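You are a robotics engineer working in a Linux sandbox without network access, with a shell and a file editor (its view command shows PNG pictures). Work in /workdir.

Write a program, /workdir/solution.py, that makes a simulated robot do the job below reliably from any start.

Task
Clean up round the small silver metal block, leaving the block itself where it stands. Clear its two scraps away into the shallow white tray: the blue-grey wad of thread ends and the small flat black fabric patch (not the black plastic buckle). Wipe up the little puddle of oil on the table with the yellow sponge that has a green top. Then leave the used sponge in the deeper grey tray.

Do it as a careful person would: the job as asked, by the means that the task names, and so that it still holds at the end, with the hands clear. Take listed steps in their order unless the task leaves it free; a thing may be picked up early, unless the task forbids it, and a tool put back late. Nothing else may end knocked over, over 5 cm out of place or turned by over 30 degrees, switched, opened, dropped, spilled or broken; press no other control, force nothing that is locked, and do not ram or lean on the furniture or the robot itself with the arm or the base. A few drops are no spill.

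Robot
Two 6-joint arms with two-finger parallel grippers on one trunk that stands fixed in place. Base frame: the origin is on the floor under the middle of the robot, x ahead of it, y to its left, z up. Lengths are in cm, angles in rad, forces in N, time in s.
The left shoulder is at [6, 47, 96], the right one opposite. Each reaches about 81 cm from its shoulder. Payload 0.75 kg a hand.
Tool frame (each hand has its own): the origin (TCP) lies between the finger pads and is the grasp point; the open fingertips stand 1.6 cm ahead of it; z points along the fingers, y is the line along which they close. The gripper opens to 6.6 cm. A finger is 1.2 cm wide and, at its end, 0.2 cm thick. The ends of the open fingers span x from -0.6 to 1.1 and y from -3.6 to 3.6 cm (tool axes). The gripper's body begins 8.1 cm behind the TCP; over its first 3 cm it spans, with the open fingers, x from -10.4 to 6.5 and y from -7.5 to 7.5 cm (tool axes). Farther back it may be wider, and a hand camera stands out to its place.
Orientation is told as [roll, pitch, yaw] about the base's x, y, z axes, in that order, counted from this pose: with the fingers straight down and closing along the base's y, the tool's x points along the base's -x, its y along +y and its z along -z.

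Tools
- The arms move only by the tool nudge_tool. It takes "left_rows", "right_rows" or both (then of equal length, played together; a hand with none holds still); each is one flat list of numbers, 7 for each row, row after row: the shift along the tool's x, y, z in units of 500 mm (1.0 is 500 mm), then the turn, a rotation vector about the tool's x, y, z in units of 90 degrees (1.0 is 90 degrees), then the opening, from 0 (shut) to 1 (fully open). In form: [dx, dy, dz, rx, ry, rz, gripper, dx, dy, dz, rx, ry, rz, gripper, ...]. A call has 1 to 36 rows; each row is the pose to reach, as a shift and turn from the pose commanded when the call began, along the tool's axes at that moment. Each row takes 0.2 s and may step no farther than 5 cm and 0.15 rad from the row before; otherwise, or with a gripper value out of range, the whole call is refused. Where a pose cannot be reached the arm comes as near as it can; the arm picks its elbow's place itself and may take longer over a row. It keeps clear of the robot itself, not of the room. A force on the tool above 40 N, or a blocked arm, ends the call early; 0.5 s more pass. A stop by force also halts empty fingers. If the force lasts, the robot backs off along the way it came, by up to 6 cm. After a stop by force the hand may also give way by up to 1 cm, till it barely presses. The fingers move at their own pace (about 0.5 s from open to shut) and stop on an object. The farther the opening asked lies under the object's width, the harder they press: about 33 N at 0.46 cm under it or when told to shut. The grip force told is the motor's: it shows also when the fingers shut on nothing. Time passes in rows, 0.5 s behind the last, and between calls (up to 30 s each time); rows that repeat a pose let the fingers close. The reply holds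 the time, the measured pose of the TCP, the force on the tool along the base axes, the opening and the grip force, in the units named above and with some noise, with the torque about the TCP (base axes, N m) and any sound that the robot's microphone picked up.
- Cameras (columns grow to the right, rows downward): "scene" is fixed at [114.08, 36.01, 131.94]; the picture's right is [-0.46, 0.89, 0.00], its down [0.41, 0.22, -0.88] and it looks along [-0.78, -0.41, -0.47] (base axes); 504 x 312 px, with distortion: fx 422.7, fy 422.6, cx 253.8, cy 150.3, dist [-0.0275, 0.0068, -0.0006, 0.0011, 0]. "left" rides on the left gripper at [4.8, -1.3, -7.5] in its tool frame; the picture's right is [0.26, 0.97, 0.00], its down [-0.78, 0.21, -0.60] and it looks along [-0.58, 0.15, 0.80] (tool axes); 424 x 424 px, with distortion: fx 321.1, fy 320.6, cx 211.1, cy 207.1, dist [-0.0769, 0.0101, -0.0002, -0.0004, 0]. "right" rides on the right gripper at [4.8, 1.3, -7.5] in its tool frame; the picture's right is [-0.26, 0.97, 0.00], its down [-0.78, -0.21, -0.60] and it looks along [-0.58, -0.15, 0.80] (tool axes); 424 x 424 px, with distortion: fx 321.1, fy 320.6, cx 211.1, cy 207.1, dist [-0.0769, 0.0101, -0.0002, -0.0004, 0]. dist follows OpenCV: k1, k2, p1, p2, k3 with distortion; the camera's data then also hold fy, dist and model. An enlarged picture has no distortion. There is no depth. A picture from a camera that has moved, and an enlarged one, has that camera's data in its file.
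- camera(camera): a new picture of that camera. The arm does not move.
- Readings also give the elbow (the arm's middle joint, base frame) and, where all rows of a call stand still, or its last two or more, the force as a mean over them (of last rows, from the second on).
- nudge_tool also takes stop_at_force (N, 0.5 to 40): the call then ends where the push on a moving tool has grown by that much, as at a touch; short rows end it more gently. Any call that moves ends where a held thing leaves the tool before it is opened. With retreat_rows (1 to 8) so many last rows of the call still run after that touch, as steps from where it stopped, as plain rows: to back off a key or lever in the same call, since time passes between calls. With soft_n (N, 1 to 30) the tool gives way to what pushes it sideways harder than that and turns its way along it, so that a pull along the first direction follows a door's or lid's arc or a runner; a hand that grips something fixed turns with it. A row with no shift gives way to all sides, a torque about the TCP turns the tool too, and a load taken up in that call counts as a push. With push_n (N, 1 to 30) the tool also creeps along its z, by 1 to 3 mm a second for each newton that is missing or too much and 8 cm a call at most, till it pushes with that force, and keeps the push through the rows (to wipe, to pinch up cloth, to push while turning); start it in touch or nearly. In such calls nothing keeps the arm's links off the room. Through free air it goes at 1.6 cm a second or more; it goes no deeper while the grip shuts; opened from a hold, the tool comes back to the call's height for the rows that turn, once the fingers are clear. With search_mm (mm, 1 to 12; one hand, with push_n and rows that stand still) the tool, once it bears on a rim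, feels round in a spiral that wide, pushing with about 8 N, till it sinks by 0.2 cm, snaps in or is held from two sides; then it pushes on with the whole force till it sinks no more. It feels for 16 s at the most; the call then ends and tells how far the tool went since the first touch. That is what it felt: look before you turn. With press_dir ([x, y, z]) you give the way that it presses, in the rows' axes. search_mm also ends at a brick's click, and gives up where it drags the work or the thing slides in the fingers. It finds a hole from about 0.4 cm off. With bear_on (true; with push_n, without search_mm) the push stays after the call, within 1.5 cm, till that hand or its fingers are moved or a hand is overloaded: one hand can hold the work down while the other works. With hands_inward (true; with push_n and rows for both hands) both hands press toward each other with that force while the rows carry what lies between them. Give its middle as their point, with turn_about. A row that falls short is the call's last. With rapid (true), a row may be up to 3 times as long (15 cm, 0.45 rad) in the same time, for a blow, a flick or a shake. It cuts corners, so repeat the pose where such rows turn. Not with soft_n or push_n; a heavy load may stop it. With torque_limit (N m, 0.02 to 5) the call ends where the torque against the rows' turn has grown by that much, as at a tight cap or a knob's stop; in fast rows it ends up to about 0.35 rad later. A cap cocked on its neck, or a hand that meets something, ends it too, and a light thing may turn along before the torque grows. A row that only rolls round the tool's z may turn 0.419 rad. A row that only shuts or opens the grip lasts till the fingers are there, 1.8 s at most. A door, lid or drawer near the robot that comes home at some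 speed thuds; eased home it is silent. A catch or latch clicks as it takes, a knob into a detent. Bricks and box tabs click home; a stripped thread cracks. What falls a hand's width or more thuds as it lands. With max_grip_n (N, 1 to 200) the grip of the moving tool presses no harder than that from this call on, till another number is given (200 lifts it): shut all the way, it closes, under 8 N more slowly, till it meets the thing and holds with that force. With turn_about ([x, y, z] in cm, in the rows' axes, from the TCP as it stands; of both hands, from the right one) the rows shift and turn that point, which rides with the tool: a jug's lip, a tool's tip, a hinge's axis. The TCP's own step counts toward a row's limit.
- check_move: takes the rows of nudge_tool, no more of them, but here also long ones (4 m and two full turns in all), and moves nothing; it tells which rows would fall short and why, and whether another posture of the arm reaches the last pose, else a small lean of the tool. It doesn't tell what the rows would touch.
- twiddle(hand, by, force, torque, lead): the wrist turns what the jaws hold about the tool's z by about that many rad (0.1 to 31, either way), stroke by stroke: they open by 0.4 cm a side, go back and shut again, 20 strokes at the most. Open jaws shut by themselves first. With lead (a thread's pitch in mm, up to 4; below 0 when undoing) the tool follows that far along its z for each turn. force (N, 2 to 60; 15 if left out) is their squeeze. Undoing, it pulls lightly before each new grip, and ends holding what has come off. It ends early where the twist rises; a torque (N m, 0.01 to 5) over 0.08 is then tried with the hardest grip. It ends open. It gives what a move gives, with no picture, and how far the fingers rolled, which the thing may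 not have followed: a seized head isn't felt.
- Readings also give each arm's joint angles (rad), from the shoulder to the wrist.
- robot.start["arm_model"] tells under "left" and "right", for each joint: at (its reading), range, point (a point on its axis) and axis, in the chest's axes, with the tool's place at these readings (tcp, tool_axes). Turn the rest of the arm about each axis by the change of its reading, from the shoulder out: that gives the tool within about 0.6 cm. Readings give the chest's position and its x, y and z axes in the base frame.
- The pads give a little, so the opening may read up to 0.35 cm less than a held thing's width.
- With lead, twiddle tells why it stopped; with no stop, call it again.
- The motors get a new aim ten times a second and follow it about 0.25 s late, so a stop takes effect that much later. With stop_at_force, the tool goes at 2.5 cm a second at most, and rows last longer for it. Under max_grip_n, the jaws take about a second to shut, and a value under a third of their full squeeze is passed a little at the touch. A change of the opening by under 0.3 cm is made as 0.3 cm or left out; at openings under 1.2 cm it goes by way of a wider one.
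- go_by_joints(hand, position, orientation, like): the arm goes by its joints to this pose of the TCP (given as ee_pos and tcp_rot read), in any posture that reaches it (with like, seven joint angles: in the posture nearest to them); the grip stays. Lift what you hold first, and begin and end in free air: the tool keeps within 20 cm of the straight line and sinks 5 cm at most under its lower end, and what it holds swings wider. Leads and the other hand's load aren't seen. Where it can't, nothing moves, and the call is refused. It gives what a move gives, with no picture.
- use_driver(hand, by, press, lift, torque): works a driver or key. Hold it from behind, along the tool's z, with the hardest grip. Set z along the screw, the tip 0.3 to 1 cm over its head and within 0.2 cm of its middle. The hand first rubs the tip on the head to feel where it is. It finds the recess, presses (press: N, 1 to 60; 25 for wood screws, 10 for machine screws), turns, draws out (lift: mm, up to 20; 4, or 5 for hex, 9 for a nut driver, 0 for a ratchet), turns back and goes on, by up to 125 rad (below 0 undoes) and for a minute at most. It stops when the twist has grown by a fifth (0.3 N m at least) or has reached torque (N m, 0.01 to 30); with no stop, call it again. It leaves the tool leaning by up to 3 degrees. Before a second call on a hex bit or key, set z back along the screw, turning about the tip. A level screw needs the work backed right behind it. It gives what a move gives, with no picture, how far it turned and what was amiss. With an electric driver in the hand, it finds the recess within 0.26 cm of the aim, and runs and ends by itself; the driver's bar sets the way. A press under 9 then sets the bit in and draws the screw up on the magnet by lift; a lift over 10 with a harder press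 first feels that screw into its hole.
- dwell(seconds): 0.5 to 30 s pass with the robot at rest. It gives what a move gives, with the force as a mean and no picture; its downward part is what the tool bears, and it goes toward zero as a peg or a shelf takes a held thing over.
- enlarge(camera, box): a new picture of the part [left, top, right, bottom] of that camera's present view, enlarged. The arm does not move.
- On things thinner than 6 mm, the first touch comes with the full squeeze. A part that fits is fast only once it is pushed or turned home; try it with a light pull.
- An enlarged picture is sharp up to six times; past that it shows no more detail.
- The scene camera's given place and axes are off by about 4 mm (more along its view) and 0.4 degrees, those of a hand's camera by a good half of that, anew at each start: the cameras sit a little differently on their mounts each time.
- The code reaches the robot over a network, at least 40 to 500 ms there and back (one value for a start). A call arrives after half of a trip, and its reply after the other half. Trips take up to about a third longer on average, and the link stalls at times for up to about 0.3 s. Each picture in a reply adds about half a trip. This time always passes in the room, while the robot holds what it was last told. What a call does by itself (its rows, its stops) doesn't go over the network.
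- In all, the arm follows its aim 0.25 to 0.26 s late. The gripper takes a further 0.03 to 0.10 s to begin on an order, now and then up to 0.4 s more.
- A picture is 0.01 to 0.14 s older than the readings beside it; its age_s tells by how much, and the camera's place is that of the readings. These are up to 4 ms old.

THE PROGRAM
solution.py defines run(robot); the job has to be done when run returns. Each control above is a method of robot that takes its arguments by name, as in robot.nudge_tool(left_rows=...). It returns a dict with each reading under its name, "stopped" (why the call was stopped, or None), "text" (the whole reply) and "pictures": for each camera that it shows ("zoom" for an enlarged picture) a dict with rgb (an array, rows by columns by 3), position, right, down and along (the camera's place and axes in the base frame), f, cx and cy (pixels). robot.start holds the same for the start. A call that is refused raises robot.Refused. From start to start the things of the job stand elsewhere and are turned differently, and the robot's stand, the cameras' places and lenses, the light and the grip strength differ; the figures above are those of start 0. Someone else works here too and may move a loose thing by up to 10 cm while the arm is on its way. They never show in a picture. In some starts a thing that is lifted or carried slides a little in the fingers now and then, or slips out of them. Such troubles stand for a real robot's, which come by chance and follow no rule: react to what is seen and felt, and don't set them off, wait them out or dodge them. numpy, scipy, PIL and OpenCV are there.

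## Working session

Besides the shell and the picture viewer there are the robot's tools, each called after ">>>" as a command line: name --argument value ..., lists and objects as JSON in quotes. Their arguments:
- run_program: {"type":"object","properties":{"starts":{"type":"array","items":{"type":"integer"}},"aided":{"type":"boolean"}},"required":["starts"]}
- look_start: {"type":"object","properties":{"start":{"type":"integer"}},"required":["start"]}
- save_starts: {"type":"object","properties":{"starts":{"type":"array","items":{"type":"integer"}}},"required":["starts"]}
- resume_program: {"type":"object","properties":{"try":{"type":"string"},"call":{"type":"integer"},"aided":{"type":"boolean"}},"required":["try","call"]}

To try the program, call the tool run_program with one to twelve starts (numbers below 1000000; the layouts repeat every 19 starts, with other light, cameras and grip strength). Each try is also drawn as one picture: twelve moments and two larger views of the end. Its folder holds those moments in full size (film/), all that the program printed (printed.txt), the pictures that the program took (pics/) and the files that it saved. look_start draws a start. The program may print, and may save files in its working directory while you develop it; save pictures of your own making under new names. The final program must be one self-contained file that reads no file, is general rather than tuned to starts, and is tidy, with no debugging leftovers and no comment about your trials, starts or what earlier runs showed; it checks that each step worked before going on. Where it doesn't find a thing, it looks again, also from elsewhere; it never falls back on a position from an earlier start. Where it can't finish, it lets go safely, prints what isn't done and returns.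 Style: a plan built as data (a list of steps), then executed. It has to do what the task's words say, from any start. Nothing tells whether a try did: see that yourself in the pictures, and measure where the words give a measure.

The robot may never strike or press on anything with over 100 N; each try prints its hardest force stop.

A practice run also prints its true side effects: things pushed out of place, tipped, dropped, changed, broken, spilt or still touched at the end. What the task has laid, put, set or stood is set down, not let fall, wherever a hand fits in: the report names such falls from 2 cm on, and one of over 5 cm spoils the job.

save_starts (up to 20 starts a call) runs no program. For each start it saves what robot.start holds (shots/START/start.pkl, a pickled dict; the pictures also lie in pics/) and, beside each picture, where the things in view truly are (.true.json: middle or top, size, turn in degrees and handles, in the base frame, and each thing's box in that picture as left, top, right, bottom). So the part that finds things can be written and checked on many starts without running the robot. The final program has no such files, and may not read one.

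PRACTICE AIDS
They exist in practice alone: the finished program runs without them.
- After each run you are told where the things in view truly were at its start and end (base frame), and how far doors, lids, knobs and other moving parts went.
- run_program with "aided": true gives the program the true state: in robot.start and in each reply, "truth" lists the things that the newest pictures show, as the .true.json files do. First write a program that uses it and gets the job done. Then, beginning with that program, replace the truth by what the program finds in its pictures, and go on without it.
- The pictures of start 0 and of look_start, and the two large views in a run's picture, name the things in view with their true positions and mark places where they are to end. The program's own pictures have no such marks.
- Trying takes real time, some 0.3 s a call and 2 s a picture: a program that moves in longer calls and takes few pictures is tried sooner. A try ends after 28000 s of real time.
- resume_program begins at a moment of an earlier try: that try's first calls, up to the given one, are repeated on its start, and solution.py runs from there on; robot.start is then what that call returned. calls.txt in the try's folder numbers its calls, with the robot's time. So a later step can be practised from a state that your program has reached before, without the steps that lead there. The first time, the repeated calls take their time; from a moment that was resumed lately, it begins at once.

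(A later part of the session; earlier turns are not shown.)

View /workdir/pics/right.png

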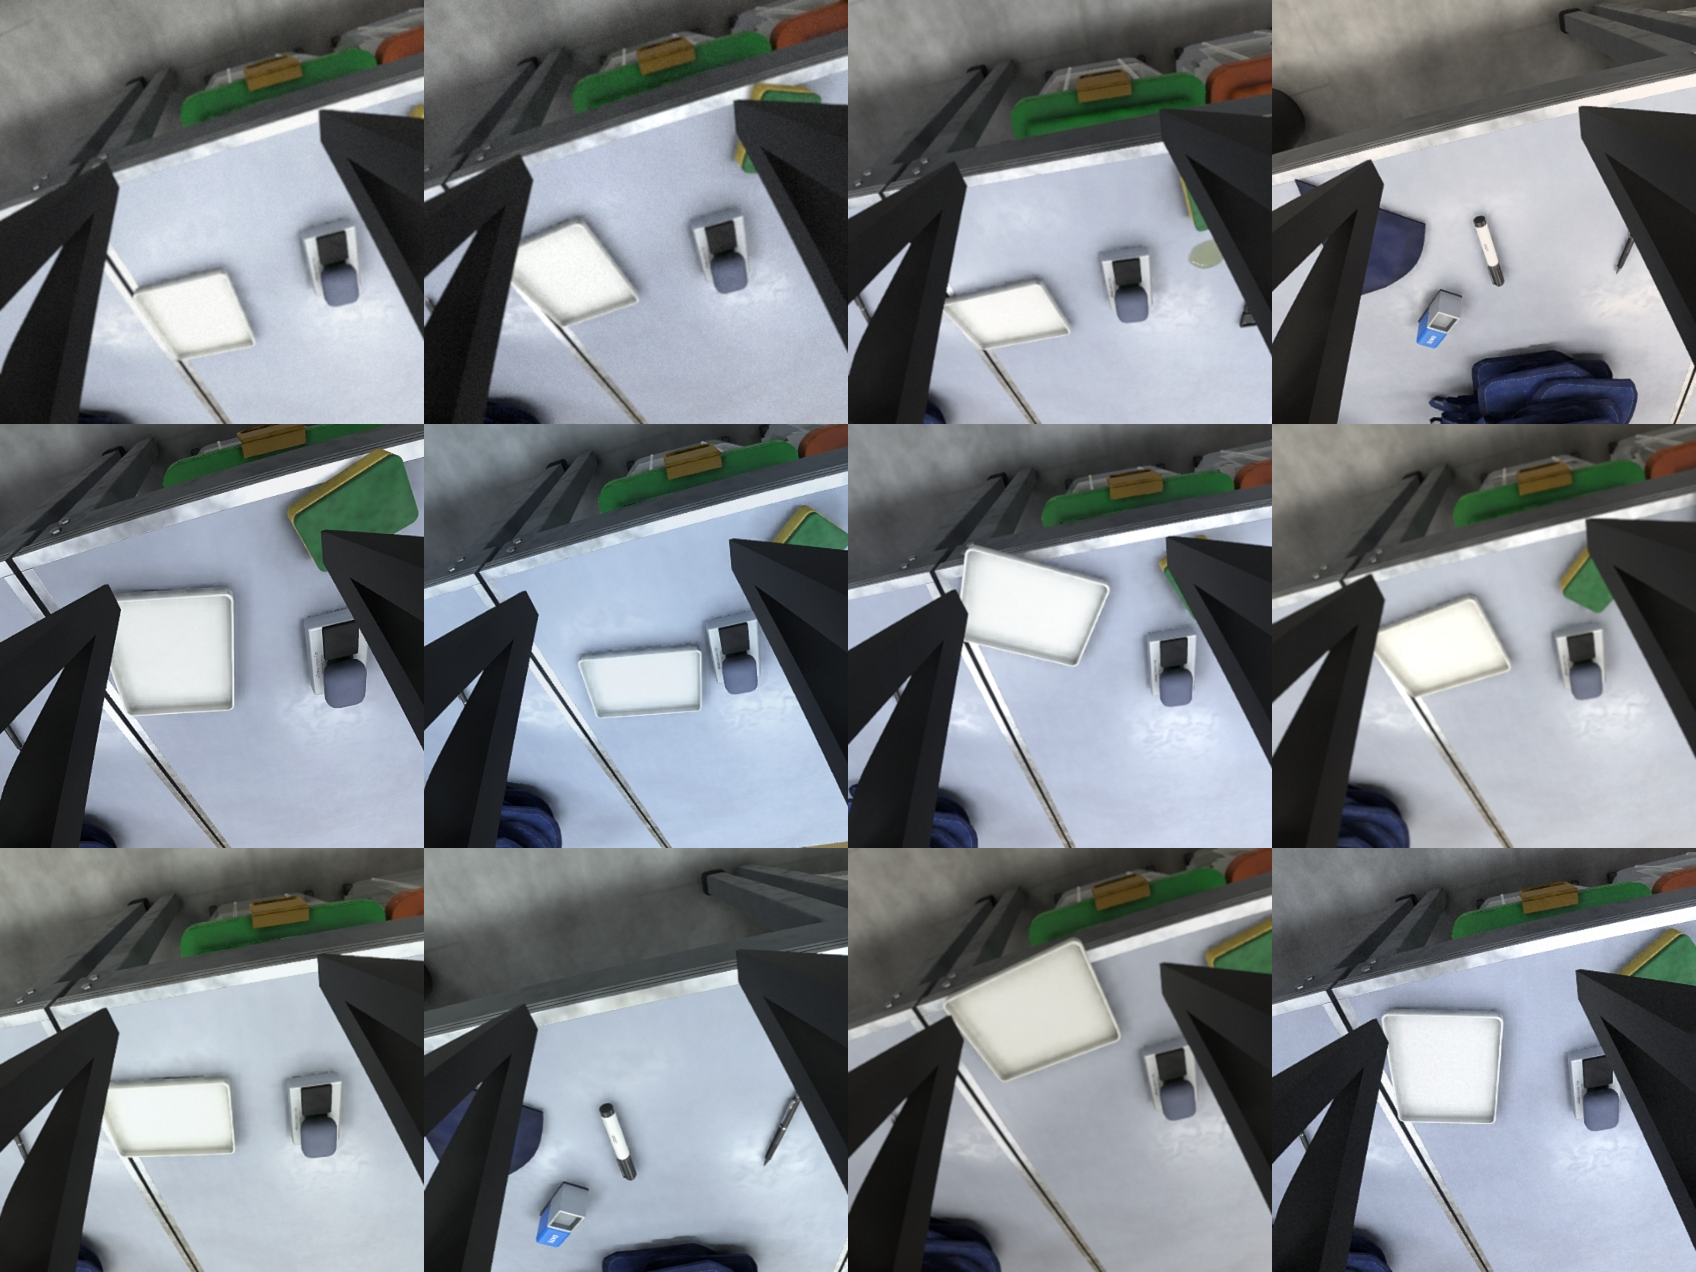

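```bash
mkdir -p /workdir/dev && cd /workdir && cat > dev/base.py <<'EOF'
import pickle, time
import numpy as np
from scipy.spatial.transform import Rotation as Rot
R0 = np.diag([-1.0, 1.0, -1.0])
def rot_of(rpy): return Rot.from_euler('xyz', rpy).as_matrix() @ R0
class B:
    def __init__(s, robot):
        s.r = robot; s.last = robot.start; s.log = [('start', {}, robot.start)]
        s.grip = {'left': 1.0, 'right': 1.0}
    def call(s, name, **kw):
        out = getattr(s.r, name)(**kw)
        s.log.append((name, kw, out))
        if 'left_ee_pos' in out: s.last = out
        return out
    def pose(s, h): return np.array(s.last[h + '_ee_pos']), rot_of(s.last[h + '_tcp_rot'])
    def show(s, h, tag=''):
        l = s.last
        print(tag, l['time_s'], h, l[h + '_ee_pos'], l[h + '_tcp_rot'], 'F', l[h + '_wrist_force'], 'w', l[h + '_grip_width'], l[h + '_gripper_force'], l['stopped'])
    def shift(s, h, d, rv=(0, 0, 0), grip=None, step=3.0, hold=0, **kw):
        p, R = s.pose(h)
        if grip is not None: s.grip[h] = grip
        dt = R.T @ np.array(d, float); rt = R.T @ np.array(rv, float)
        n = int(max(1, np.ceil(np.linalg.norm(dt) / step), np.ceil(np.linalg.norm(rt) / 0.12)))
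        rows = []
        for k in list(range(1, n + 1)) + [n] * hold:
            rows += list(dt * k / n / 50) + list(rt * k / n / (np.pi / 2)) + [s.grip[h]]
        return s.call('nudge_tool', **{h + '_rows': [float(x) for x in rows]}, **kw)
    def go(s, h, pos, rpy=(0, 0, 0), **kw):
        p, R = s.pose(h)
        return s.shift(h, np.array(pos) - p, Rot.from_matrix(rot_of(rpy) @ R.T).as_rotvec(), **kw)
    def save(s): pickle.dump(s.log, open('log.pkl', 'wb'))
EOF
cat > dev/e1.py <<'EOF'
def run(robot):
    b = B(robot)
    try:
        print(robot.start.get('truth'))
        o = b.call('enlarge', camera='scene', box=[120, 150, 280, 260]); print(o.keys(), o['text'], {k: (v.shape if k == 'rgb' else v) for k, v in o['pictures']['zoom'].items()})
        o = b.go('right', [50, -9, 105]); print(o['text']); print(o.keys(), o['pictures'].keys())
        for p in ([50, -9, 105], [55, -9, 98], [55, -9, 98], [58.5, -9, 92], [58.5, -9, 92], [58.5, -9, 92], [64.8, -9, 90], [64.8, -9, 90]):
            b.go('right', p); b.show('right', str(p))
            o = b.call('camera', camera='right')
        print(o['text'], o.get('truth'))
        b.call('enlarge', camera='right', box=[100, 60, 340, 300])
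        b.call('camera', camera='scene')
        for g in (0.8, 0.6, 0.3, 0.0, 1.0):
            b.shift('right', [0, 0, 0], grip=g); b.show('right', g)
            o = b.call('camera', camera='right')
        for d in [(0.2, 0, 0)] * 5 + [(-0.2, 0, 0)] * 8 + [(0, 0.2, 0)] * 5 + [(0, -0.2, 0)] * 8 + [(0, 0, 0.2)] * 8 + [(0, 0, -0.2)] * 8:
            b.shift('right', d); b.show('right', d)
        b.go('right', [50, -25, 105])
    finally:
        b.save()
EOF
cat dev/base.py dev/e1.py > solution.py
```

```text
(no output)
```

>>> run_program --starts '[0]' --aided true

```text
start 0: the program ran to its end; ended at 51 s after 73 calls; force stops 0; side effects: sponge was laid on the spill, not wiped over it; picture: runs/002_start0/film.png
truly, at the start (base frame, cm): wad of thread ends middle [64.8, -9.0, 83.7], turned 0.0 degrees; drip tray top [56.6, -31.6, 80.3], turned 99.0 degrees; hook patch middle [58.5, -9.0, 82.5], turned 0.0 degrees; sponge middle [44.1, -2.9, 81.6]; empty grey tray top [47.0, 24.8, 80.3], turned -74.0 degrees; empty grey tray middle [47.0, 24.8, 81.7], turned -74.0 degrees; drip tray middle [56.6, -31.6, 80.9], turned 99.0 degrees; silica gel cassette middle [62.0, -9.0, 81.1], turned 0.0 degrees
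truly, at the end (base frame, cm): wad of thread ends middle [64.8, -9.0, 83.7], turned 0.0 degrees; drip tray top [56.6, -31.6, 80.3], turned 99.0 degrees; hook patch middle [58.5, -9.0, 82.5], turned 0.0 degrees; sponge middle [44.1, -2.9, 81.6]; empty grey tray top [47.0, 24.8, 80.3], turned -74.0 degrees; drip tray middle [56.6, -31.6, 80.9], turned 99.0 degrees; empty grey tray middle [47.0, 24.8, 81.7], turned -74.0 degrees; silica gel cassette middle [62.0, -9.0, 81.1], turned 0.0 degrees; pen middle [63.5, -58.0, 80.5], turned -17.0 degrees
.4, 9.2] w 6.6 0.0 None
(0, -0.2, 0) 31.4 right [45.48, -11.02, 102.91] [0.002, 0.002, 0.0] F [16.2, 15.4, 10.9] w 6.6 0.1 None
(0, -0.2, 0) 32.1 right [45.52, -11.2, 102.66] [-0.002, 0.005, -0.002] F [19.8, 17.5, 10.2] w 6.6 0.1 None
(0, -0.2, 0) 32.9 right [45.55, -11.37, 102.1] [-0.009, 0.014, -0.002] F [24.4, 23.0, 10.7] w 6.6 0.2 None
(0, -0.2, 0) 33.7 right [45.58, -11.51, 101.84] [-0.012, 0.017, -0.002] F [26.4, 25.4, 12.0] w 6.6 0.0 None
(0, -0.2, 0) 34.5 right [45.63, -11.79, 101.86] [-0.012, 0.017, -0.002] F [27.7, 25.2, 11.4] w 6.6 0.0 None
(0, -0.2, 0) 35.3 right [45.6, -12.01, 101.87] [-0.012, 0.016, -0.004] F [27.4, 25.0, 11.1] w 6.6 0.1 None
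(0, -0.2, 0) 36.1 right [45.61, -12.19, 101.86] [-0.012, 0.017, -0.004] F [26.8, 24.9, 11.2] w 6.6 0.0 None
(0, 0, 0.2) 36.9 right [45.62, -12.2, 101.89] [-0.012, 0.016, -0.004] F [13.1, 13.4, 1.7] w 6.6 0.0 None
(0, 0, 0.2) 37.7 right [45.57, -12.25, 102.06] [-0.014, 0.019, -0.003] F [-6.8, -4.5, -11.2] w 6.6 0.1 None
(0, 0, 0.2) 38.5 right [45.58, -12.25, 102.53] [-0.01, 0.016, -0.003] F [-9.1, -7.2, -11.4] w 6.6 0.1 None
(0, 0, 0.2) 39.3 right [45.55, -12.27, 102.79] [-0.008, 0.014, -0.003] F [-10.6, -8.4, -11.4] w 6.6 0.1 None
(0, 0, 0.2) 40.1 right [45.56, -12.27, 103.08] [-0.007, 0.012, -0.004] F [-10.8, -9.1, -11.2] w 6.6 0.0 None
(0, 0, 0.2) 40.9 right [45.56, -12.28, 103.49] [-0.005, 0.008, -0.003] F [-12.2, -11.3, -12.3] w 6.6 0.0 None
(0, 0, 0.2) 41.7 right [45.52, -12.31, 103.91] [-0.004, 0.007, -0.003] F [-14.3, -11.4, -12.9] w 6.6 0.0 None
(0, 0, 0.2) 42.5 right [45.51, -12.36, 104.1] [-0.004, 0.007, -0.003] F [-14.0, -12.7, -12.5] w 6.6 0.1 None
(0, 0, -0.2) 43.2 right [45.49, -12.36, 104.16] [-0.002, 0.007, -0.003] F [-12.8, -10.6, -9.3] w 6.6 0.0 None
(0, 0, -0.2) 44.0 right [45.57, -12.29, 104.09] [0.0, 0.004, -0.004] F [17.3, 15.6, 11.1] w 6.6 0.1 None
(0, 0, -0.2) 44.8 right [45.57, -12.31, 103.78] [-0.002, 0.005, -0.004] F [18.7, 17.6, 12.0] w 6.6 0.1 None
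(0, 0, -0.2) 45.6 right [45.59, -12.3, 103.48] [-0.002, 0.005, -0.004] F [19.9, 17.9, 10.7] w 6.6 0.1 None
(0, 0, -0.2) 46.4 right [45.59, -12.32, 103.07] [-0.005, 0.01, -0.003] F [16.6, 13.8, 8.1] w 6.6 0.1 None
(0, 0, -0.2) 47.4 right [45.59, -12.29, 102.65] [-0.007, 0.012, -0.003] F [24.0, 20.6, 11.5] w 6.6 0.0 None
(0, 0, -0.2) 48.3 right [45.62, -12.27, 102.37] [-0.009, 0.014, -0.003] F [24.4, 23.6, 11.6] w 6.6 0.2 None
(0, 0, -0.2) 49.1 right [45.62, -12.27, 102.11] [-0.009, 0.014, -0.003] F [25.9, 23.6, 11.2] w 6.6 0.0 None
```

```bash
cd /workdir; ls -R runs | head -60; head -c 9000 runs/002_start0/printed.txt; head -20 runs/002_start0/calls.txt
```

```text
runs:
002_start0

runs/002_start0:
calls.txt
film
film.png
log.pkl
pics
printed.txt
solution.py

runs/002_start0/film:
00_0s.png
01_6s.png
02_10s.png
03_15s.png
04_20s.png
05_26s.png
06_26s.png
07_31s.png
08_37s.png
09_42s.png
10_48s.png
11_51s.png

runs/002_start0/pics:
000_left.json
000_left.png
000_right.json
000_right.png
000_scene.json
000_scene.png
001_zoom.json
001_zoom.png
004_right.json
004_right.png
006_right.json
006_right.png
008_right.json
008_right.png
011_right.json
011_right.png
013_right.json
013_right.png
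015_right.json
015_right.png
017_right.json
017_right.png
019_right.json
019_right.png
020_zoom.json
020_zoom.png
021_scene.json
021_scene.png
023_right.json
023_right.png
025_right.json
025_right.png
027_right.json
[{'name': 'wad of thread ends', 'centre': [64.8, -9.0, 83.7], 'size': [7.0, 5.0, 3.0], 'yaw': 0.0, 'tilt': 0, 'foot_top_z': [82.2, 85.2]}, {'name': 'drip tray', 'top': [56.6, -31.6, 80.3], 'size': [17.8, 13.8], 'yaw': 99.0}, {'name': 'hook patch', 'centre': [58.5, -9.0, 82.5], 'size': [5.0, 4.0, 0.6], 'yaw': 0.0, 'tilt': 0, 'foot_top_z': [82.2, 82.8]}, {'name': 'sponge', 'centre': [44.1, -2.9, 81.6], 'corners': [[45.0, 2.4, 81.7], [38.8, -4.1, 82.9], [43.2, -8.2, 80.3], [49.4, -1.7, 80.3]], 'top_z': 83.2}, {'name': 'empty grey tray', 'top': [47.0, 24.8, 80.3], 'size': [11.8, 14.8], 'yaw': -74.0}, {'name': 'empty grey tray', 'centre': [47.0, 24.8, 81.7], 'size': [13.0, 16.0, 3.5], 'yaw': -74.0, 'tilt': 0, 'foot_top_z': [80.0, 83.5]}, {'name': 'drip tray', 'centre': [56.6, -31.6, 80.9], 'size': [19.0, 15.0, 1.8], 'yaw': 99.0, 'tilt': 0, 'foot_top_z': [80.0, 81.8]}, {'name': 'silica gel cassette', 'centre': [62.0, -9.0, 81.1], 'size': [12.0, 7.0, 2.2], 'yaw': 0.0, 'tilt': 0, 'foot_top_z': [80.0, 82.2]}]
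dict_keys(['stopped', 'text', '2.82 times; it has an f, cx and cy of its own', 'truth', 'pictures']) 2.82 times; it has an f, cx and cy of its own {'position': array([114.08,  36.01, 131.94]), 'right': array([-0.4648,  0.8854,  0.    ]), 'down': array([ 0.4148,  0.2177, -0.8835]), 'along': array([-0.7823, -0.4107, -0.4684]), 'f': 1193.5, 'cx': 404.9, 'cy': 0.9, 'age_s': 0.04, 'rgb': (313, 504, 3)}
time_s: 2.0
left_ee_pos: [32.33, 14.46, 102.11]
left_tcp_rot: [0.01, 0.01, -0.003]
left_wrist_force: [-6.3, 7.4, -4.3]
left_ft_torque: [-0.19, -0.28, 0.03]
left_grip_width: 6.6
left_gripper_force: 0.0
left_joint angles: [0.89, 0.215, 0.0, 1.421, 0.002, 1.52, 0.887]
left_elbow: [13.7, 37.51, 124.0]
right_ee_pos: [44.11, -11.67, 107.31]
right_tcp_rot: [0.005, -0.002, 0.0]
right_wrist_force: [-5.3, -4.8, -1.2]
right_ft_torque: [0.02, -0.15, -0.11]
right_grip_width: 6.6
right_gripper_force: 0.0
right_joint angles: [0.747, 0.813, 0.0, 0.234, 0.003, 2.091, 0.749]
right_elbow: [24.99, -29.4, 112.31]
right hand out of reach, approached as far as the arm can: row 6 (row 6: the arm is stretched; short by 1.1 cm and 0.0 rad)
right joints allow a turn about the tool's z of: [2.269, -3.665]
chest position: [-0.01, -0.0, 96.0]
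chest axes: [[1.0, 0.0, 0.0], [0.0, 1.0, 0.0], [0.0, 0.0, 1.0]]
dict_keys(['stopped', 'text', 'time_s', 'left_ee_pos', 'left_tcp_rot', 'left_wrist_force', 'left_ft_torque', 'left_grip_width', 'left_gripper_force', 'left_joint angles', 'left_elbow', 'right_ee_pos', 'right_tcp_rot', 'right_wrist_force', 'right_ft_torque', 'right_grip_width', 'right_gripper_force', 'right_joint angles', 'right_elbow', 'right hand out of reach, approached as far as the arm can', "right joints allow a turn about the tool's z of", 'chest position', 'chest axes', 'truth', 'pictures']) dict_keys([])
[50, -9, 105] 2.8 right [44.16, -11.61, 107.01] [0.002, 0.002, 0.0] F [-6.0, -5.9, -1.5] w 6.6 0.0 None
[55, -9, 98] 3.7 right [44.62, -11.58, 106.53] [0.003, -0.002, -0.003] F [-5.0, -4.4, -0.8] w 6.6 0.0 None
[55, -9, 98] 4.6 right [44.88, -11.58, 106.02] [0.0, 0.003, -0.001] F [-4.8, -4.0, -0.2] w 6.6 0.0 None
[58.5, -9, 92] 5.5 right [45.38, -11.58, 105.4] [0.002, 0.002, -0.001] F [-3.7, -3.2, 1.1] w 6.6 0.0 None
[58.5, -9, 92] 6.4 right [46.01, -11.56, 104.61] [0.003, 0.0, -0.005] F [-2.2, -1.7, 2.2] w 6.6 0.0 None
[58.5, -9, 92] 7.3 right [46.43, -11.31, 102.68] [-0.014, 0.021, -0.005] F [0.8, 0.8, -5.2] w 6.6 0.1 None
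[64.8, -9, 90] 8.2 right [46.68, -11.33, 101.91] [-0.019, 0.028, -0.005] F [6.2, 4.5, -2.8] w 6.6 0.0 None
[64.8, -9, 90] 9.2 right [46.94, -11.37, 102.19] [-0.009, 0.015, -0.005] F [7.9, 7.0, -2.5] w 6.6 0.2 None
taken [{'name': 'wad of thread ends', 'centre': [64.8, -9.0, 83.7], 'size': [7.0, 5.0, 3.0], 'yaw': 0.0, 'tilt': 0, 'foot_top_z': [82.2, 85.2]}, {'name': 'drip tray', 'top': [56.6, -31.6, 80.3], 'size': [17.8, 13.8], 'yaw': 99.0}, {'name': 'hook patch', 'centre': [58.5, -9.0, 82.5], 'size': [5.0, 4.0, 0.6], 'yaw': 0.0, 'tilt': 0, 'foot_top_z': [82.2, 82.8]}, {'name': 'sponge', 'centre': [44.1, -2.9, 81.6], 'corners': [[45.0, 2.4, 81.7], [38.8, -4.1, 82.9], [43.2, -8.2, 80.3], [49.4, -1.7, 80.3]], 'top_z': 83.2}, {'name': 'empty grey tray', 'top': [47.0, 24.8, 80.3], 'size': [11.8, 14.8], 'yaw': -74.0}, {'name': 'silica gel cassette', 'centre': [62.0, -9.0, 81.1], 'size': [12.0, 7.0, 2.2], 'yaw': 0.0, 'tilt': 0, 'foot_top_z': [80.0, 82.2]}, {'name': 'empty grey tray', 'centre': [47.0, 24.8, 81.7], 'size': [13.0, 16.0, 3.5], 'yaw': -74.0, 'tilt': 0, 'foot_top_z': [80.0, 83.5]}, {'name': 'drip tray', 'centre': [56.6, -31.6, 80.9], 'size': [19.0, 15.0, 1.8], 'yaw': 99.0, 'tilt': 0, 'foot_top_z': [80.0, 81.8]}, {'name': 'buckle', 'centre': [76.0, 12.0, 80.5], 'size': [7.2, 3.4, 1.1], 'yaw': 0.0, 'tilt': 0, 'foot_top_z': [80.0, 81.1]}]
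0.8 10.5 right [46.92, -11.43, 101.94] [-0.014, 0.019, 0.002] F [15.0, 13.6, 2.3] w 5.29 0.1 None
0.6 11.6 right [46.91, -11.46, 101.97] [-0.014, 0.017, 0.0] F [16.4, 14.5, 3.5] w 4.0 0.1 None
0.3 12.5 right [46.96, -11.44, 101.99] [-0.012, 0.015, 0.0] F [12.2, 11.2, 2.1] w 1.99 0.0 None
0.0 13.7 right [46.84, -11.5, 102.76] [-0.007, 0.008, 0.0] F [3.5, 2.9, 0.9] w 0.0 25.9 None
1.0 15.0 right [46.82, -11.54, 103.35] [0.002, 0.0, 0.0] F [-8.4, -5.6, -5.0] w 6.6 0.0 None
(0.2, 0, 0) 16.1 right [46.84, -11.53, 103.89] [0.011, -0.012, 0.0] F [-9.6, -6.7, -3.1] w 6.6 0.0 None
(0.2, 0, 0) 16.9 right [46.85, -11.65, 103.46] [0.002, 0.0, -0.002] F [-7.4, -6.6, -2.4] w 6.6 0.0 None
(0.2, 0, 0) 17.7 right [46.91, -11.64, 103.58] [0.005, -0.005, -0.002] F [-7.1, -4.2, -0.3] w 6.6 0.0 None
(0.2, 0, 0) 18.5 right [47.0, -11.71, 103.43] [0.004, -0.003, -0.002] F [-7.4, -5.0, -1.4] w 6.6 0.1 None
(0.2, 0, 0) 19.3 right [47.03, -11.69, 103.57] [0.007, -0.007, -0.002] F [-4.4, -3.3, -0.5] w 6.6 0.0 None
(-0.2, 0, 0) 20.1 right [47.08, -11.63, 101.46] [-0.021, 0.028, -0.002] F [12.8, 10.9, -0.4] w 6.6 0.0 None
(-0.2, 0, 0) 20.9 right [47.01, -11.72, 102.04] [-0.007, 0.01, -0.002] F [22.2, 18.5, 7.8] w 6.6 0.0 None
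(-0.2, 0, 0) 21.7 right [46.76, -11.75, 101.75] [-0.014, 0.017, 0.0] F [26.3, 22.4, 10.0] w 6.6 0.1 None
(-0.2, 0, 0) 22.5 right [46.54, -11.73, 101.85] [-0.012, 0.017, -0.002] F [27.3, 22.8, 10.3] w 6.6 0.1 None
(-0.2, 0, 0) 23.4 right [46.38, -11.7, 101.75] [-0.012, 0.017, -0.002] F [28.2, 24.6, 10.9] w 6.6 0.0 None
(-0.2, 0, 0) 24.1 right [46.18, -11.76, 101.8] [-0.012, 0.017, -0.002] F [28.4, 23.7, 11.7] w 6.6 0.2 None
(-0.2, 0, 0) 25.0 right [45.99, -11.75, 101.84] [-0.012, 0.017, -0.002] F [28.9, 24.6, 10.7] w 6.6 0.0 None
(-0.2, 0, 0) 25.8 right [45.77, -11.78, 101.9] [-0.012, 0.017, 0.0] F [28.7, 23.2, 11.8] w 6.6 0.1 None
(0, 0.2, 0) 26.6 right [45.67, -11.6, 101.93] [-0.012, 0.016, 0.0] F [-3.8, -4.1, -7.5] w 6.6 0.0 None
(0, 0.2, 0) 27.4 right [45.65, -11.4, 102.37] [-0.005, 0.009, 0.0] F [-12.0, -12.0, -12.2] w 6.6 0.1 None
(0, 0.2, 0) 28.2 right [45.59, -11.25, 102.73] [0.0, 0.003, 0.0] F [-17.4, -16.3, -12.4] w 6.6 0.1 None
(0, 0.2, 0) 29.0 right [45.58, -11.15, 103.13] [0.005, -0.002, 0.0] F [-20.9, -18.6, -12.7] w 6.6 0.1 None
(0, 0.2, 0) 29.8 right [45.56, -10.91, 103.56] [0.01, -0.009, 0.0] F [-23.1, -22.1, -13.3] w 6.6 0.2 None
(0, -0.2, 0) 30.6 right [45.49, -10.97, 103.45] [0.009, -0.007, 0.0] F [10.2, 9.4, 9.2] w 6.6 0.0 None
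(0, -0.2, 0) 31.4 right [45.48, -11.02, 102.91] [0.002, 0.002, 0.0] F [16.2, 15.4, 10.9] w 6.6 0.1 None
(0, -0.2, 0) 32.1 right [45.52, -11.2, 102.66] [-0.002, 0.005, -0.002] F [19.8, 17.5, 10.2] w 6.6 0.1 None
(0, -0.2, 0) 32.9 right [45.55, -11.37, 102.1] [-0.009, 0.014, -0.002] F [24.4, 23.0, 10.7] w 6.6 0.2 None
(0, -0.2, 0) 33.7 right [45.58, -11.51, 101.84] [-0.012, 0.017, -0.002] F [26.4, 25.4, 12.0] w 6.6 0.0 None
(0, -0.2, 0) 34.5 right [45.63, -11.79, 101.86] [-0.012, 0.017, -0.002] F [27.7, 25.2, 11.4] w 6.6 0.0 None
(0, -0.2, 0) 35.3 right [45.6, -12.01, 101.87] [-0.012, 0.016, -0.004] F [27.4, 25.0, 11.1] w 6.6 0.1 None
(0, -0.2, 0) 36.1 right [45.61, -12.19, 101.86] [-0.012, 0.017, -0.004] F [26.8, 24.9, 11.2] w 6.6 0.0 None
(0, 0, 0.2) 36.9 right [45.62, -12.2, 101.89] [-0.012, 0.016, -0.004] F [13.1, 13.4, 1.7] w 6.6 0.0 None
(0, 0, 0.2) 37.7 right [45.57, -12.25, 102.06] [-0.014, 0.019, -0.003] F [-6.8, -4.5, -11.2] w 6.6 0.1 None
(0, 0, 0.2) 38.5 right [45.58, -12.25, 102.53] [-0.01, 0.016, -0.003] F [-9.1, -7.2, -11.4] w 6.6 0.1 None
(0, 0, 0.2) 39.3 right [45.55, -12.27, 102.79] [-0.008, 0.014, -0.003] F [-10.6, -8.4, -11.4] w 6.6 0.1 None
(0, 0, 0.2) 40.1 right [45.56, -12.27, 103.08] [-0.007, 0.012, -0.004] F [-10.8, -9.1, -11.2] w 6.6 0.0 None
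(0, 0, 0.2) 40.9 right [45.56, -12.28, 103.49] [-0.005, 0.008, -0.003] F [-12.2, -11.3, -12.3] w 6.6 0.0 None
(0, 0, 0.2) 41.7 right [45.52, -12.31, 103.91] [-0.004, 0.007, -0.003] F [-14.3, -11.4, -12.9] w 6.6 0.0 None
(0, 0, 0.2) 42.5 right [45.51, -12.36, 104.1] [-0.004, 0.007, -0.003] F [-14.0, -12.7, -12.5] w 6.6 0.1 None
(0, 0, -0.2) 43.2 right [45.49, -12.36, 104.16] [-0.002, 0.007, -0.003] F [-12.81 0.1 s enlarge
2 2.0 s nudge_tool
3 2.8 s nudge_tool
4 2.9 s camera
5 3.7 s nudge_tool
6 3.8 s camera
7 4.6 s nudge_tool
8 4.7 s camera
9 5.5 s nudge_tool
10 5.6 s camera
11 6.4 s nudge_tool
12 6.5 s camera
13 7.3 s nudge_tool
14 7.4 s camera
15 8.2 s nudge_tool
16 8.3 s camera
17 9.2 s nudge_tool
18 9.2 s camera
19 9.4 s enlarge
20 9.7 s camera
```

View /workdir/runs/002_start0/film.png

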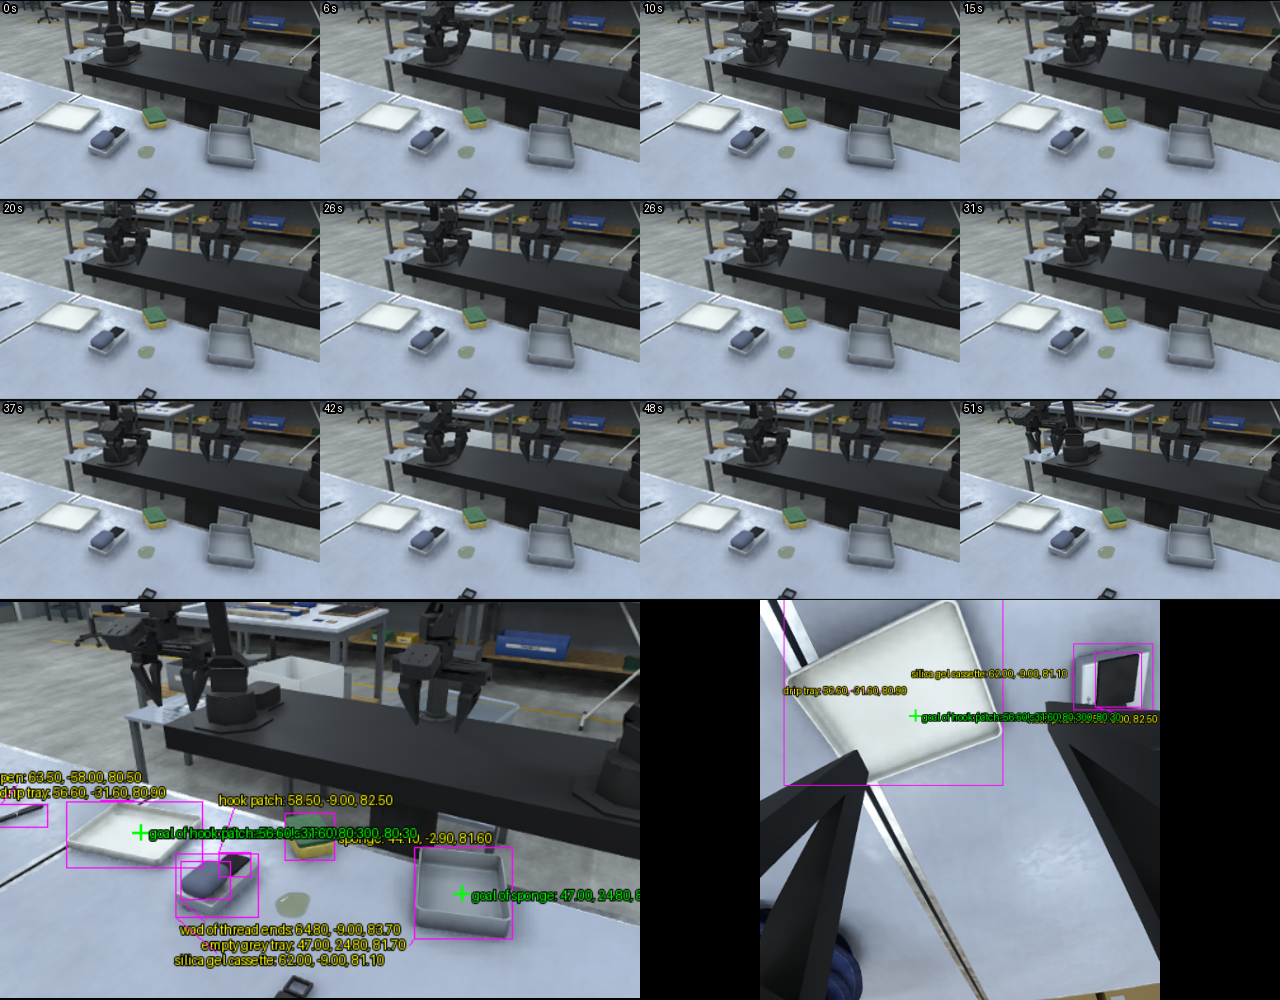

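```bash
cd /workdir; ls runs/002_start0/pics | grep -c true; cat > dev/sheet.py <<'EOF'
import sys
from PIL import Image, ImageDraw
def sheet(files,out,cols=3,scale=1.0):
    ims=[Image.open(f).convert('RGB') if isinstance(f,str) else Image.fromarray(f) for f in files]
    ims=[i.resize((int(i.width*scale),int(i.height*scale)),Image.LANCZOS) for i in ims]
    w=max(i.width for i in ims);h=max(i.height for i in ims)
    W=Image.new('RGB',(w*min(cols,len(ims)),h*((len(ims)+cols-1)//cols)))
    for j,i in enumerate(ims):
        W.paste(i,(w*(j%cols),h*(j//cols)))
        ImageDraw.Draw(W).text((w*(j%cols)+3,h*(j//cols)+2),files[j].split('/')[-1] if isinstance(files[j],str) else str(j),fill=(255,0,0))
    W.save(out)
if __name__=='__main__':
    sheet(sys.argv[4:],sys.argv[1],int(sys.argv[2]),float(sys.argv[3]))
EOF
P=runs/002_start0/pics; python3 dev/sheet.py pics/a.png 3 1 $P/001_zoom.png $P/004_right.png $P/020_zoom.png $P/023_right.png $P/027_right.png $P/029_right.png
```

```text
0
```

View /workdir/pics/a.png

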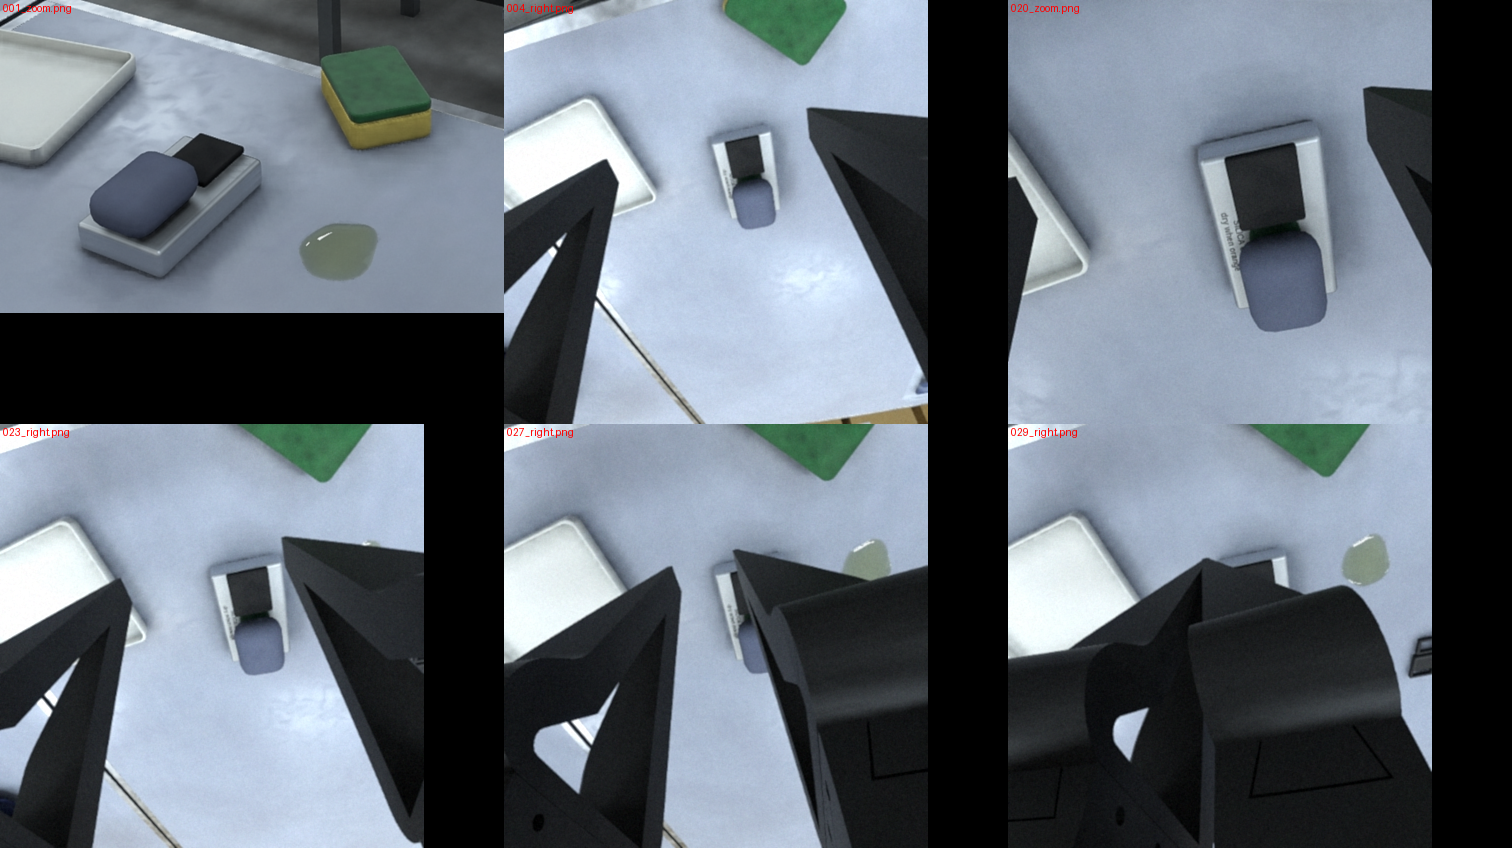

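```bash
cd /workdir; cat > dev/geo.py <<'EOF'
import numpy as np, cv2
from scipy.spatial.transform import Rotation as Rot
def camR(c): return np.column_stack([c['right'],c['down'],c['along']])
def project(c,P,R=None,t=None):
    R=camR(c) if R is None else R; t=np.array(c['position']) if t is None else t
    q=(np.asarray(P,float)-t)@R
    x=q[...,0]/q[...,2];y=q[...,1]/q[...,2]
    if 'dist' in c:
        k1,k2,p1,p2,k3=c['dist'];r2=x*x+y*y;g=1+k1*r2+k2*r2*r2+k3*r2**3
        x,y=x*g+2*p1*x*y+p2*(r2+2*x*x),y*g+p1*(r2+2*y*y)+2*p2*x*y
    return np.stack([c['f']*x+c['cx'],c.get('fy',c['f'])*y+c['cy']],-1)
def rays(c,uv):
    uv=np.asarray(uv,float).reshape(-1,1,2)
    K=np.array([[c['f'],0,c['cx']],[0,c.get('fy',c['f']),c['cy']],[0,0,1]])
    n=cv2.undistortPoints(uv,K,np.array(c.get('dist',[0]*5),float)).reshape(-1,2)
    return np.c_[n,np.ones(len(n))]@camR(c).T
def onplane(c,uv,z):
    d=rays(c,uv);p=np.array(c['position'])
    return p+d*((z-p[2])/d[:,2])[:,None]
def boxpts(t):
    s=np.array(t['size'])/2
    P=np.array([[a,b,d] for a in(-1,1) for b in(-1,1) for d in(-1,1)])*s
    return Rot.from_euler('z',t['yaw'],degrees=True).apply(P)+t['centre']
EOF
cat > dev/t1.py <<'EOF'
import json,pickle,sys
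sys.path.insert(0,'dev')
from geo import *
from scipy.optimize import least_squares
np.set_printoptions(precision=2,suppress=True)
for i in range(19):
    d=pickle.load(open(f'shots/{i}/start.pkl','rb'))
    for cn in ['scene','right']:
        c=d['pictures'][cn];H,W=c['rgb'].shape[:2]
        T=[t for t in json.load(open(f'shots/{i}/pics/000_{cn}.true.json'))['things'] if 'box' in t and 'size' in t and len(t['size'])==3]
        def res(x):
            R=Rot.from_rotvec(x[:3]).as_matrix()@camR(c);r=[]
            for t in T:
                uv=project(c,boxpts(t),R,c['position']+x[3:]);b=np.r_[uv.min(0),uv.max(0)]
                ok=[t['box'][0]>0,t['box'][1]>0,t['box'][2]<W-1,t['box'][3]<H-1]
                r+=list((b-t['box'])[ok])
            return np.r_[r,x[3:]*0.5]
        s=least_squares(res,np.zeros(6))
        print(i,cn,len(T),np.degrees(s.x[:3]),s.x[3:],'rms',np.sqrt(np.mean(s.fun**2)).round(2),end=' | ')
    print()
EOF
python3 dev/t1.py
```

```text
0 scene 5 [ 0.    1.65 -0.82] [ 2.43 -0.17 -0.65] rms 2.12 | 0 right 4 [0.27 3.39 0.6 ] [-0.57  2.15  8.94] rms 2.86 | 
1 scene 4 [-0.51  2.86 -1.13] [ 2.74 -0.11 -3.04] rms 2.38 | 1 right 3 [-3.88  2.9  -3.35] [-0.88  2.59  2.33] rms 2.06 | 
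2 scene 5 [ 0.21  2.05 -0.54] [ 3.04 -0.17 -0.58] rms 1.63 | 2 right 4 [ 5.04  0.6  -1.95] [-2.54 -0.25  4.43] rms 2.87 | 
3 scene 4 [-0.86  4.62 -0.46] [ 3.81  1.31 -2.54] rms 1.42 | 3 right 3 [-6.62 -0.14  2.37] [-0.39  2.68  0.04] rms 1.14 | 
4 scene 6 [ 0.5   2.46 -0.69] [3.59 0.78 0.36] rms 1.95 | 4 right 2 [ 4.14 -0.72  7.09] [-7.6  -4.87  7.88] rms 8.21 | 
5 scene 5 [-0.34  2.18 -0.06] [ 1.8   0.17 -1.8 ] rms 1.77 | 5 right 4 [ 1.91 -1.15 -0.45] [-1.66 -0.43  2.73] rms 2.87 | 
6 scene 4 [-0.84  3.46 -0.65] [ 3.48  1.05 -2.85] rms 1.93 | 6 right 3 [-5.2  -3.24 -1.22] [-1.71  3.21  1.15] rms 1.8 | 
7 scene 5 [ 0.01  1.14 -0.33] [ 1.47 -0.38 -0.97] rms 2.09 | 7 right 4 [-4.56 -1.65  1.26] [-1.82  2.13 -0.61] rms 1.59 | 
8 scene 5 [-1.52  1.78  0.45] [ 2.42 -0.39  1.66] rms 1.74 | 8 right 5 [ 4.75 19.43  2.53] [15.99 -7.05 11.9 ] rms 17.86 | 
9 scene 5 [-0.25  1.93 -0.43] [ 2.13 -0.77 -1.82] rms 2.38 | 9 right 4 [0.75 2.   5.23] [-0.99 -3.21  2.77] rms 1.82 | 
10 scene 6 [ 0.74  2.67 -0.73] [5.08 1.13 0.37] rms 2.32 | 10 right 3 [-9.03 -3.9  -8.16] [-4.31 13.49 -1.57] rms 16.05 | 
11 scene 5 [ 1.06 -0.69  0.36] [-1.96  1.28  0.91] rms 0.91 | 11 right 4 [-2.7  -3.92 -4.22] [-2.05  2.36 -1.21] rms 1.95 | 
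12 scene 5 [-0.02  1.12 -0.07] [ 0.69 -1.41  1.26] rms 0.93 | 12 right 4 [-0.72 -2.12  1.7 ] [-2.44  0.85 -0.69] rms 1.97 | 
13 scene 6 [0.18 1.23 0.57] [ 1.78 -1.34  0.43] rms 1.45 | 13 right 4 [-4.04 -1.97  3.01] [-1.35  2.02 -1.25] rms 1.58 | 
14 scene 4 [-0.35  0.78  0.69] [2.64 0.4  0.25] rms 2.22 | 14 right 3 [-2.58 -2.87  0.3 ] [-2.01  1.09 -0.9 ] rms 1.78 | 
15 scene 5 [0.13 1.75 0.  ] [1.49 1.26 1.18] rms 0.74 | 15 right 4 [ 2.25 -3.32 -4.08] [-2.93  1.02 -1.22] rms 2.0 | 
16 scene 5 [-0.38  0.32 -0.06] [-0.55 -1.35  1.65] rms 0.72 | 16 right 4 [ 2.52 -2.88  0.2 ] [-2.88 -1.43 -0.45] rms 1.93 | 
17 scene 4 [-0.82  2.3  -0.56] [ 1.18  0.31 -2.8 ] rms 2.25 | 17 right 3 [-4.42  0.45  0.91] [-0.76  3.27  1.74] rms 1.81 | 
18 scene 5 [ 0.18  1.61 -0.89] [ 3.81 -0.4  -0.46] rms 1.77 | 18 right 4 [-0.09 -5.27 -0.36] [-2.22  0.33 -1.68] rms 1.91 | 
```

```bash
cd /workdir; cat > dev/e2.py <<'EOF'
def ori(az, tilt, roll=0):
    return (Rot.from_euler('z', az, degrees=True) * Rot.from_euler('y', -tilt, degrees=True) * Rot.from_euler('x', roll, degrees=True)).as_euler('xyz')
def run(robot):
    b = B(robot)
    def visit(h, p, az, tilt, n=2):
        for k in range(n):
            o = b.go(h, p, ori(az, tilt), hold=1)
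            q, R = b.pose(h)
            print(h, p, az, tilt, 'err', np.round(q - p, 2), np.round(np.degrees(Rot.from_matrix(R @ rot_of(ori(az, tilt)).T).as_rotvec()), 1), o[h + '_wrist_force'], [v for k_, v in o.items() if 'reach' in k_])
        b.call('camera', camera=h)
    try:
        for cam_box in ([0, 100, 250, 312], [130, 100, 380, 312], [254, 100, 504, 312]):
            b.call('enlarge', camera='scene', box=cam_box)
        h = 'right'
        for p, az, t in [([40, -20, 105], 0, 0), ([44, -14, 100], 0, 0), ([44, -14, 100], 30, 0), ([44, -14, 100], -30, 0), ([48, -14, 94], 0, 10), ([52, -9, 94], 0, 25), ([55, -9, 92], 0, 35),
                         ([56, -9, 88], 0, 35), ([58, -9, 90], 0, 45), ([61, -9, 89], 0, 45), ([54, -9, 92], 30, 35), ([54, -12, 92], -20, 35), ([50, -25, 92], 10, 20), ([40, -20, 105], 0, 0), ([30, -30, 108], 0, 0)]:
            visit(h, p, az, t)
        h = 'left'
        for p, az, t in [([34, 8, 105], 0, 0), ([36, 6, 98], -30, 0), ([38, 6, 94], -50, 10), ([40, 4, 92], -50, 30), ([42, 2, 90], -50, 40), ([50, 6, 92], -50, 30), ([52, 6, 90], -40, 40), ([42, 24, 98], -20, 0), ([34, 8, 105], 0, 0)]:
            visit(h, p, az, t)
    finally:
        b.save()
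EOF
cat dev/base.py dev/e2.py > solution.py
```

```text
(no output)
```

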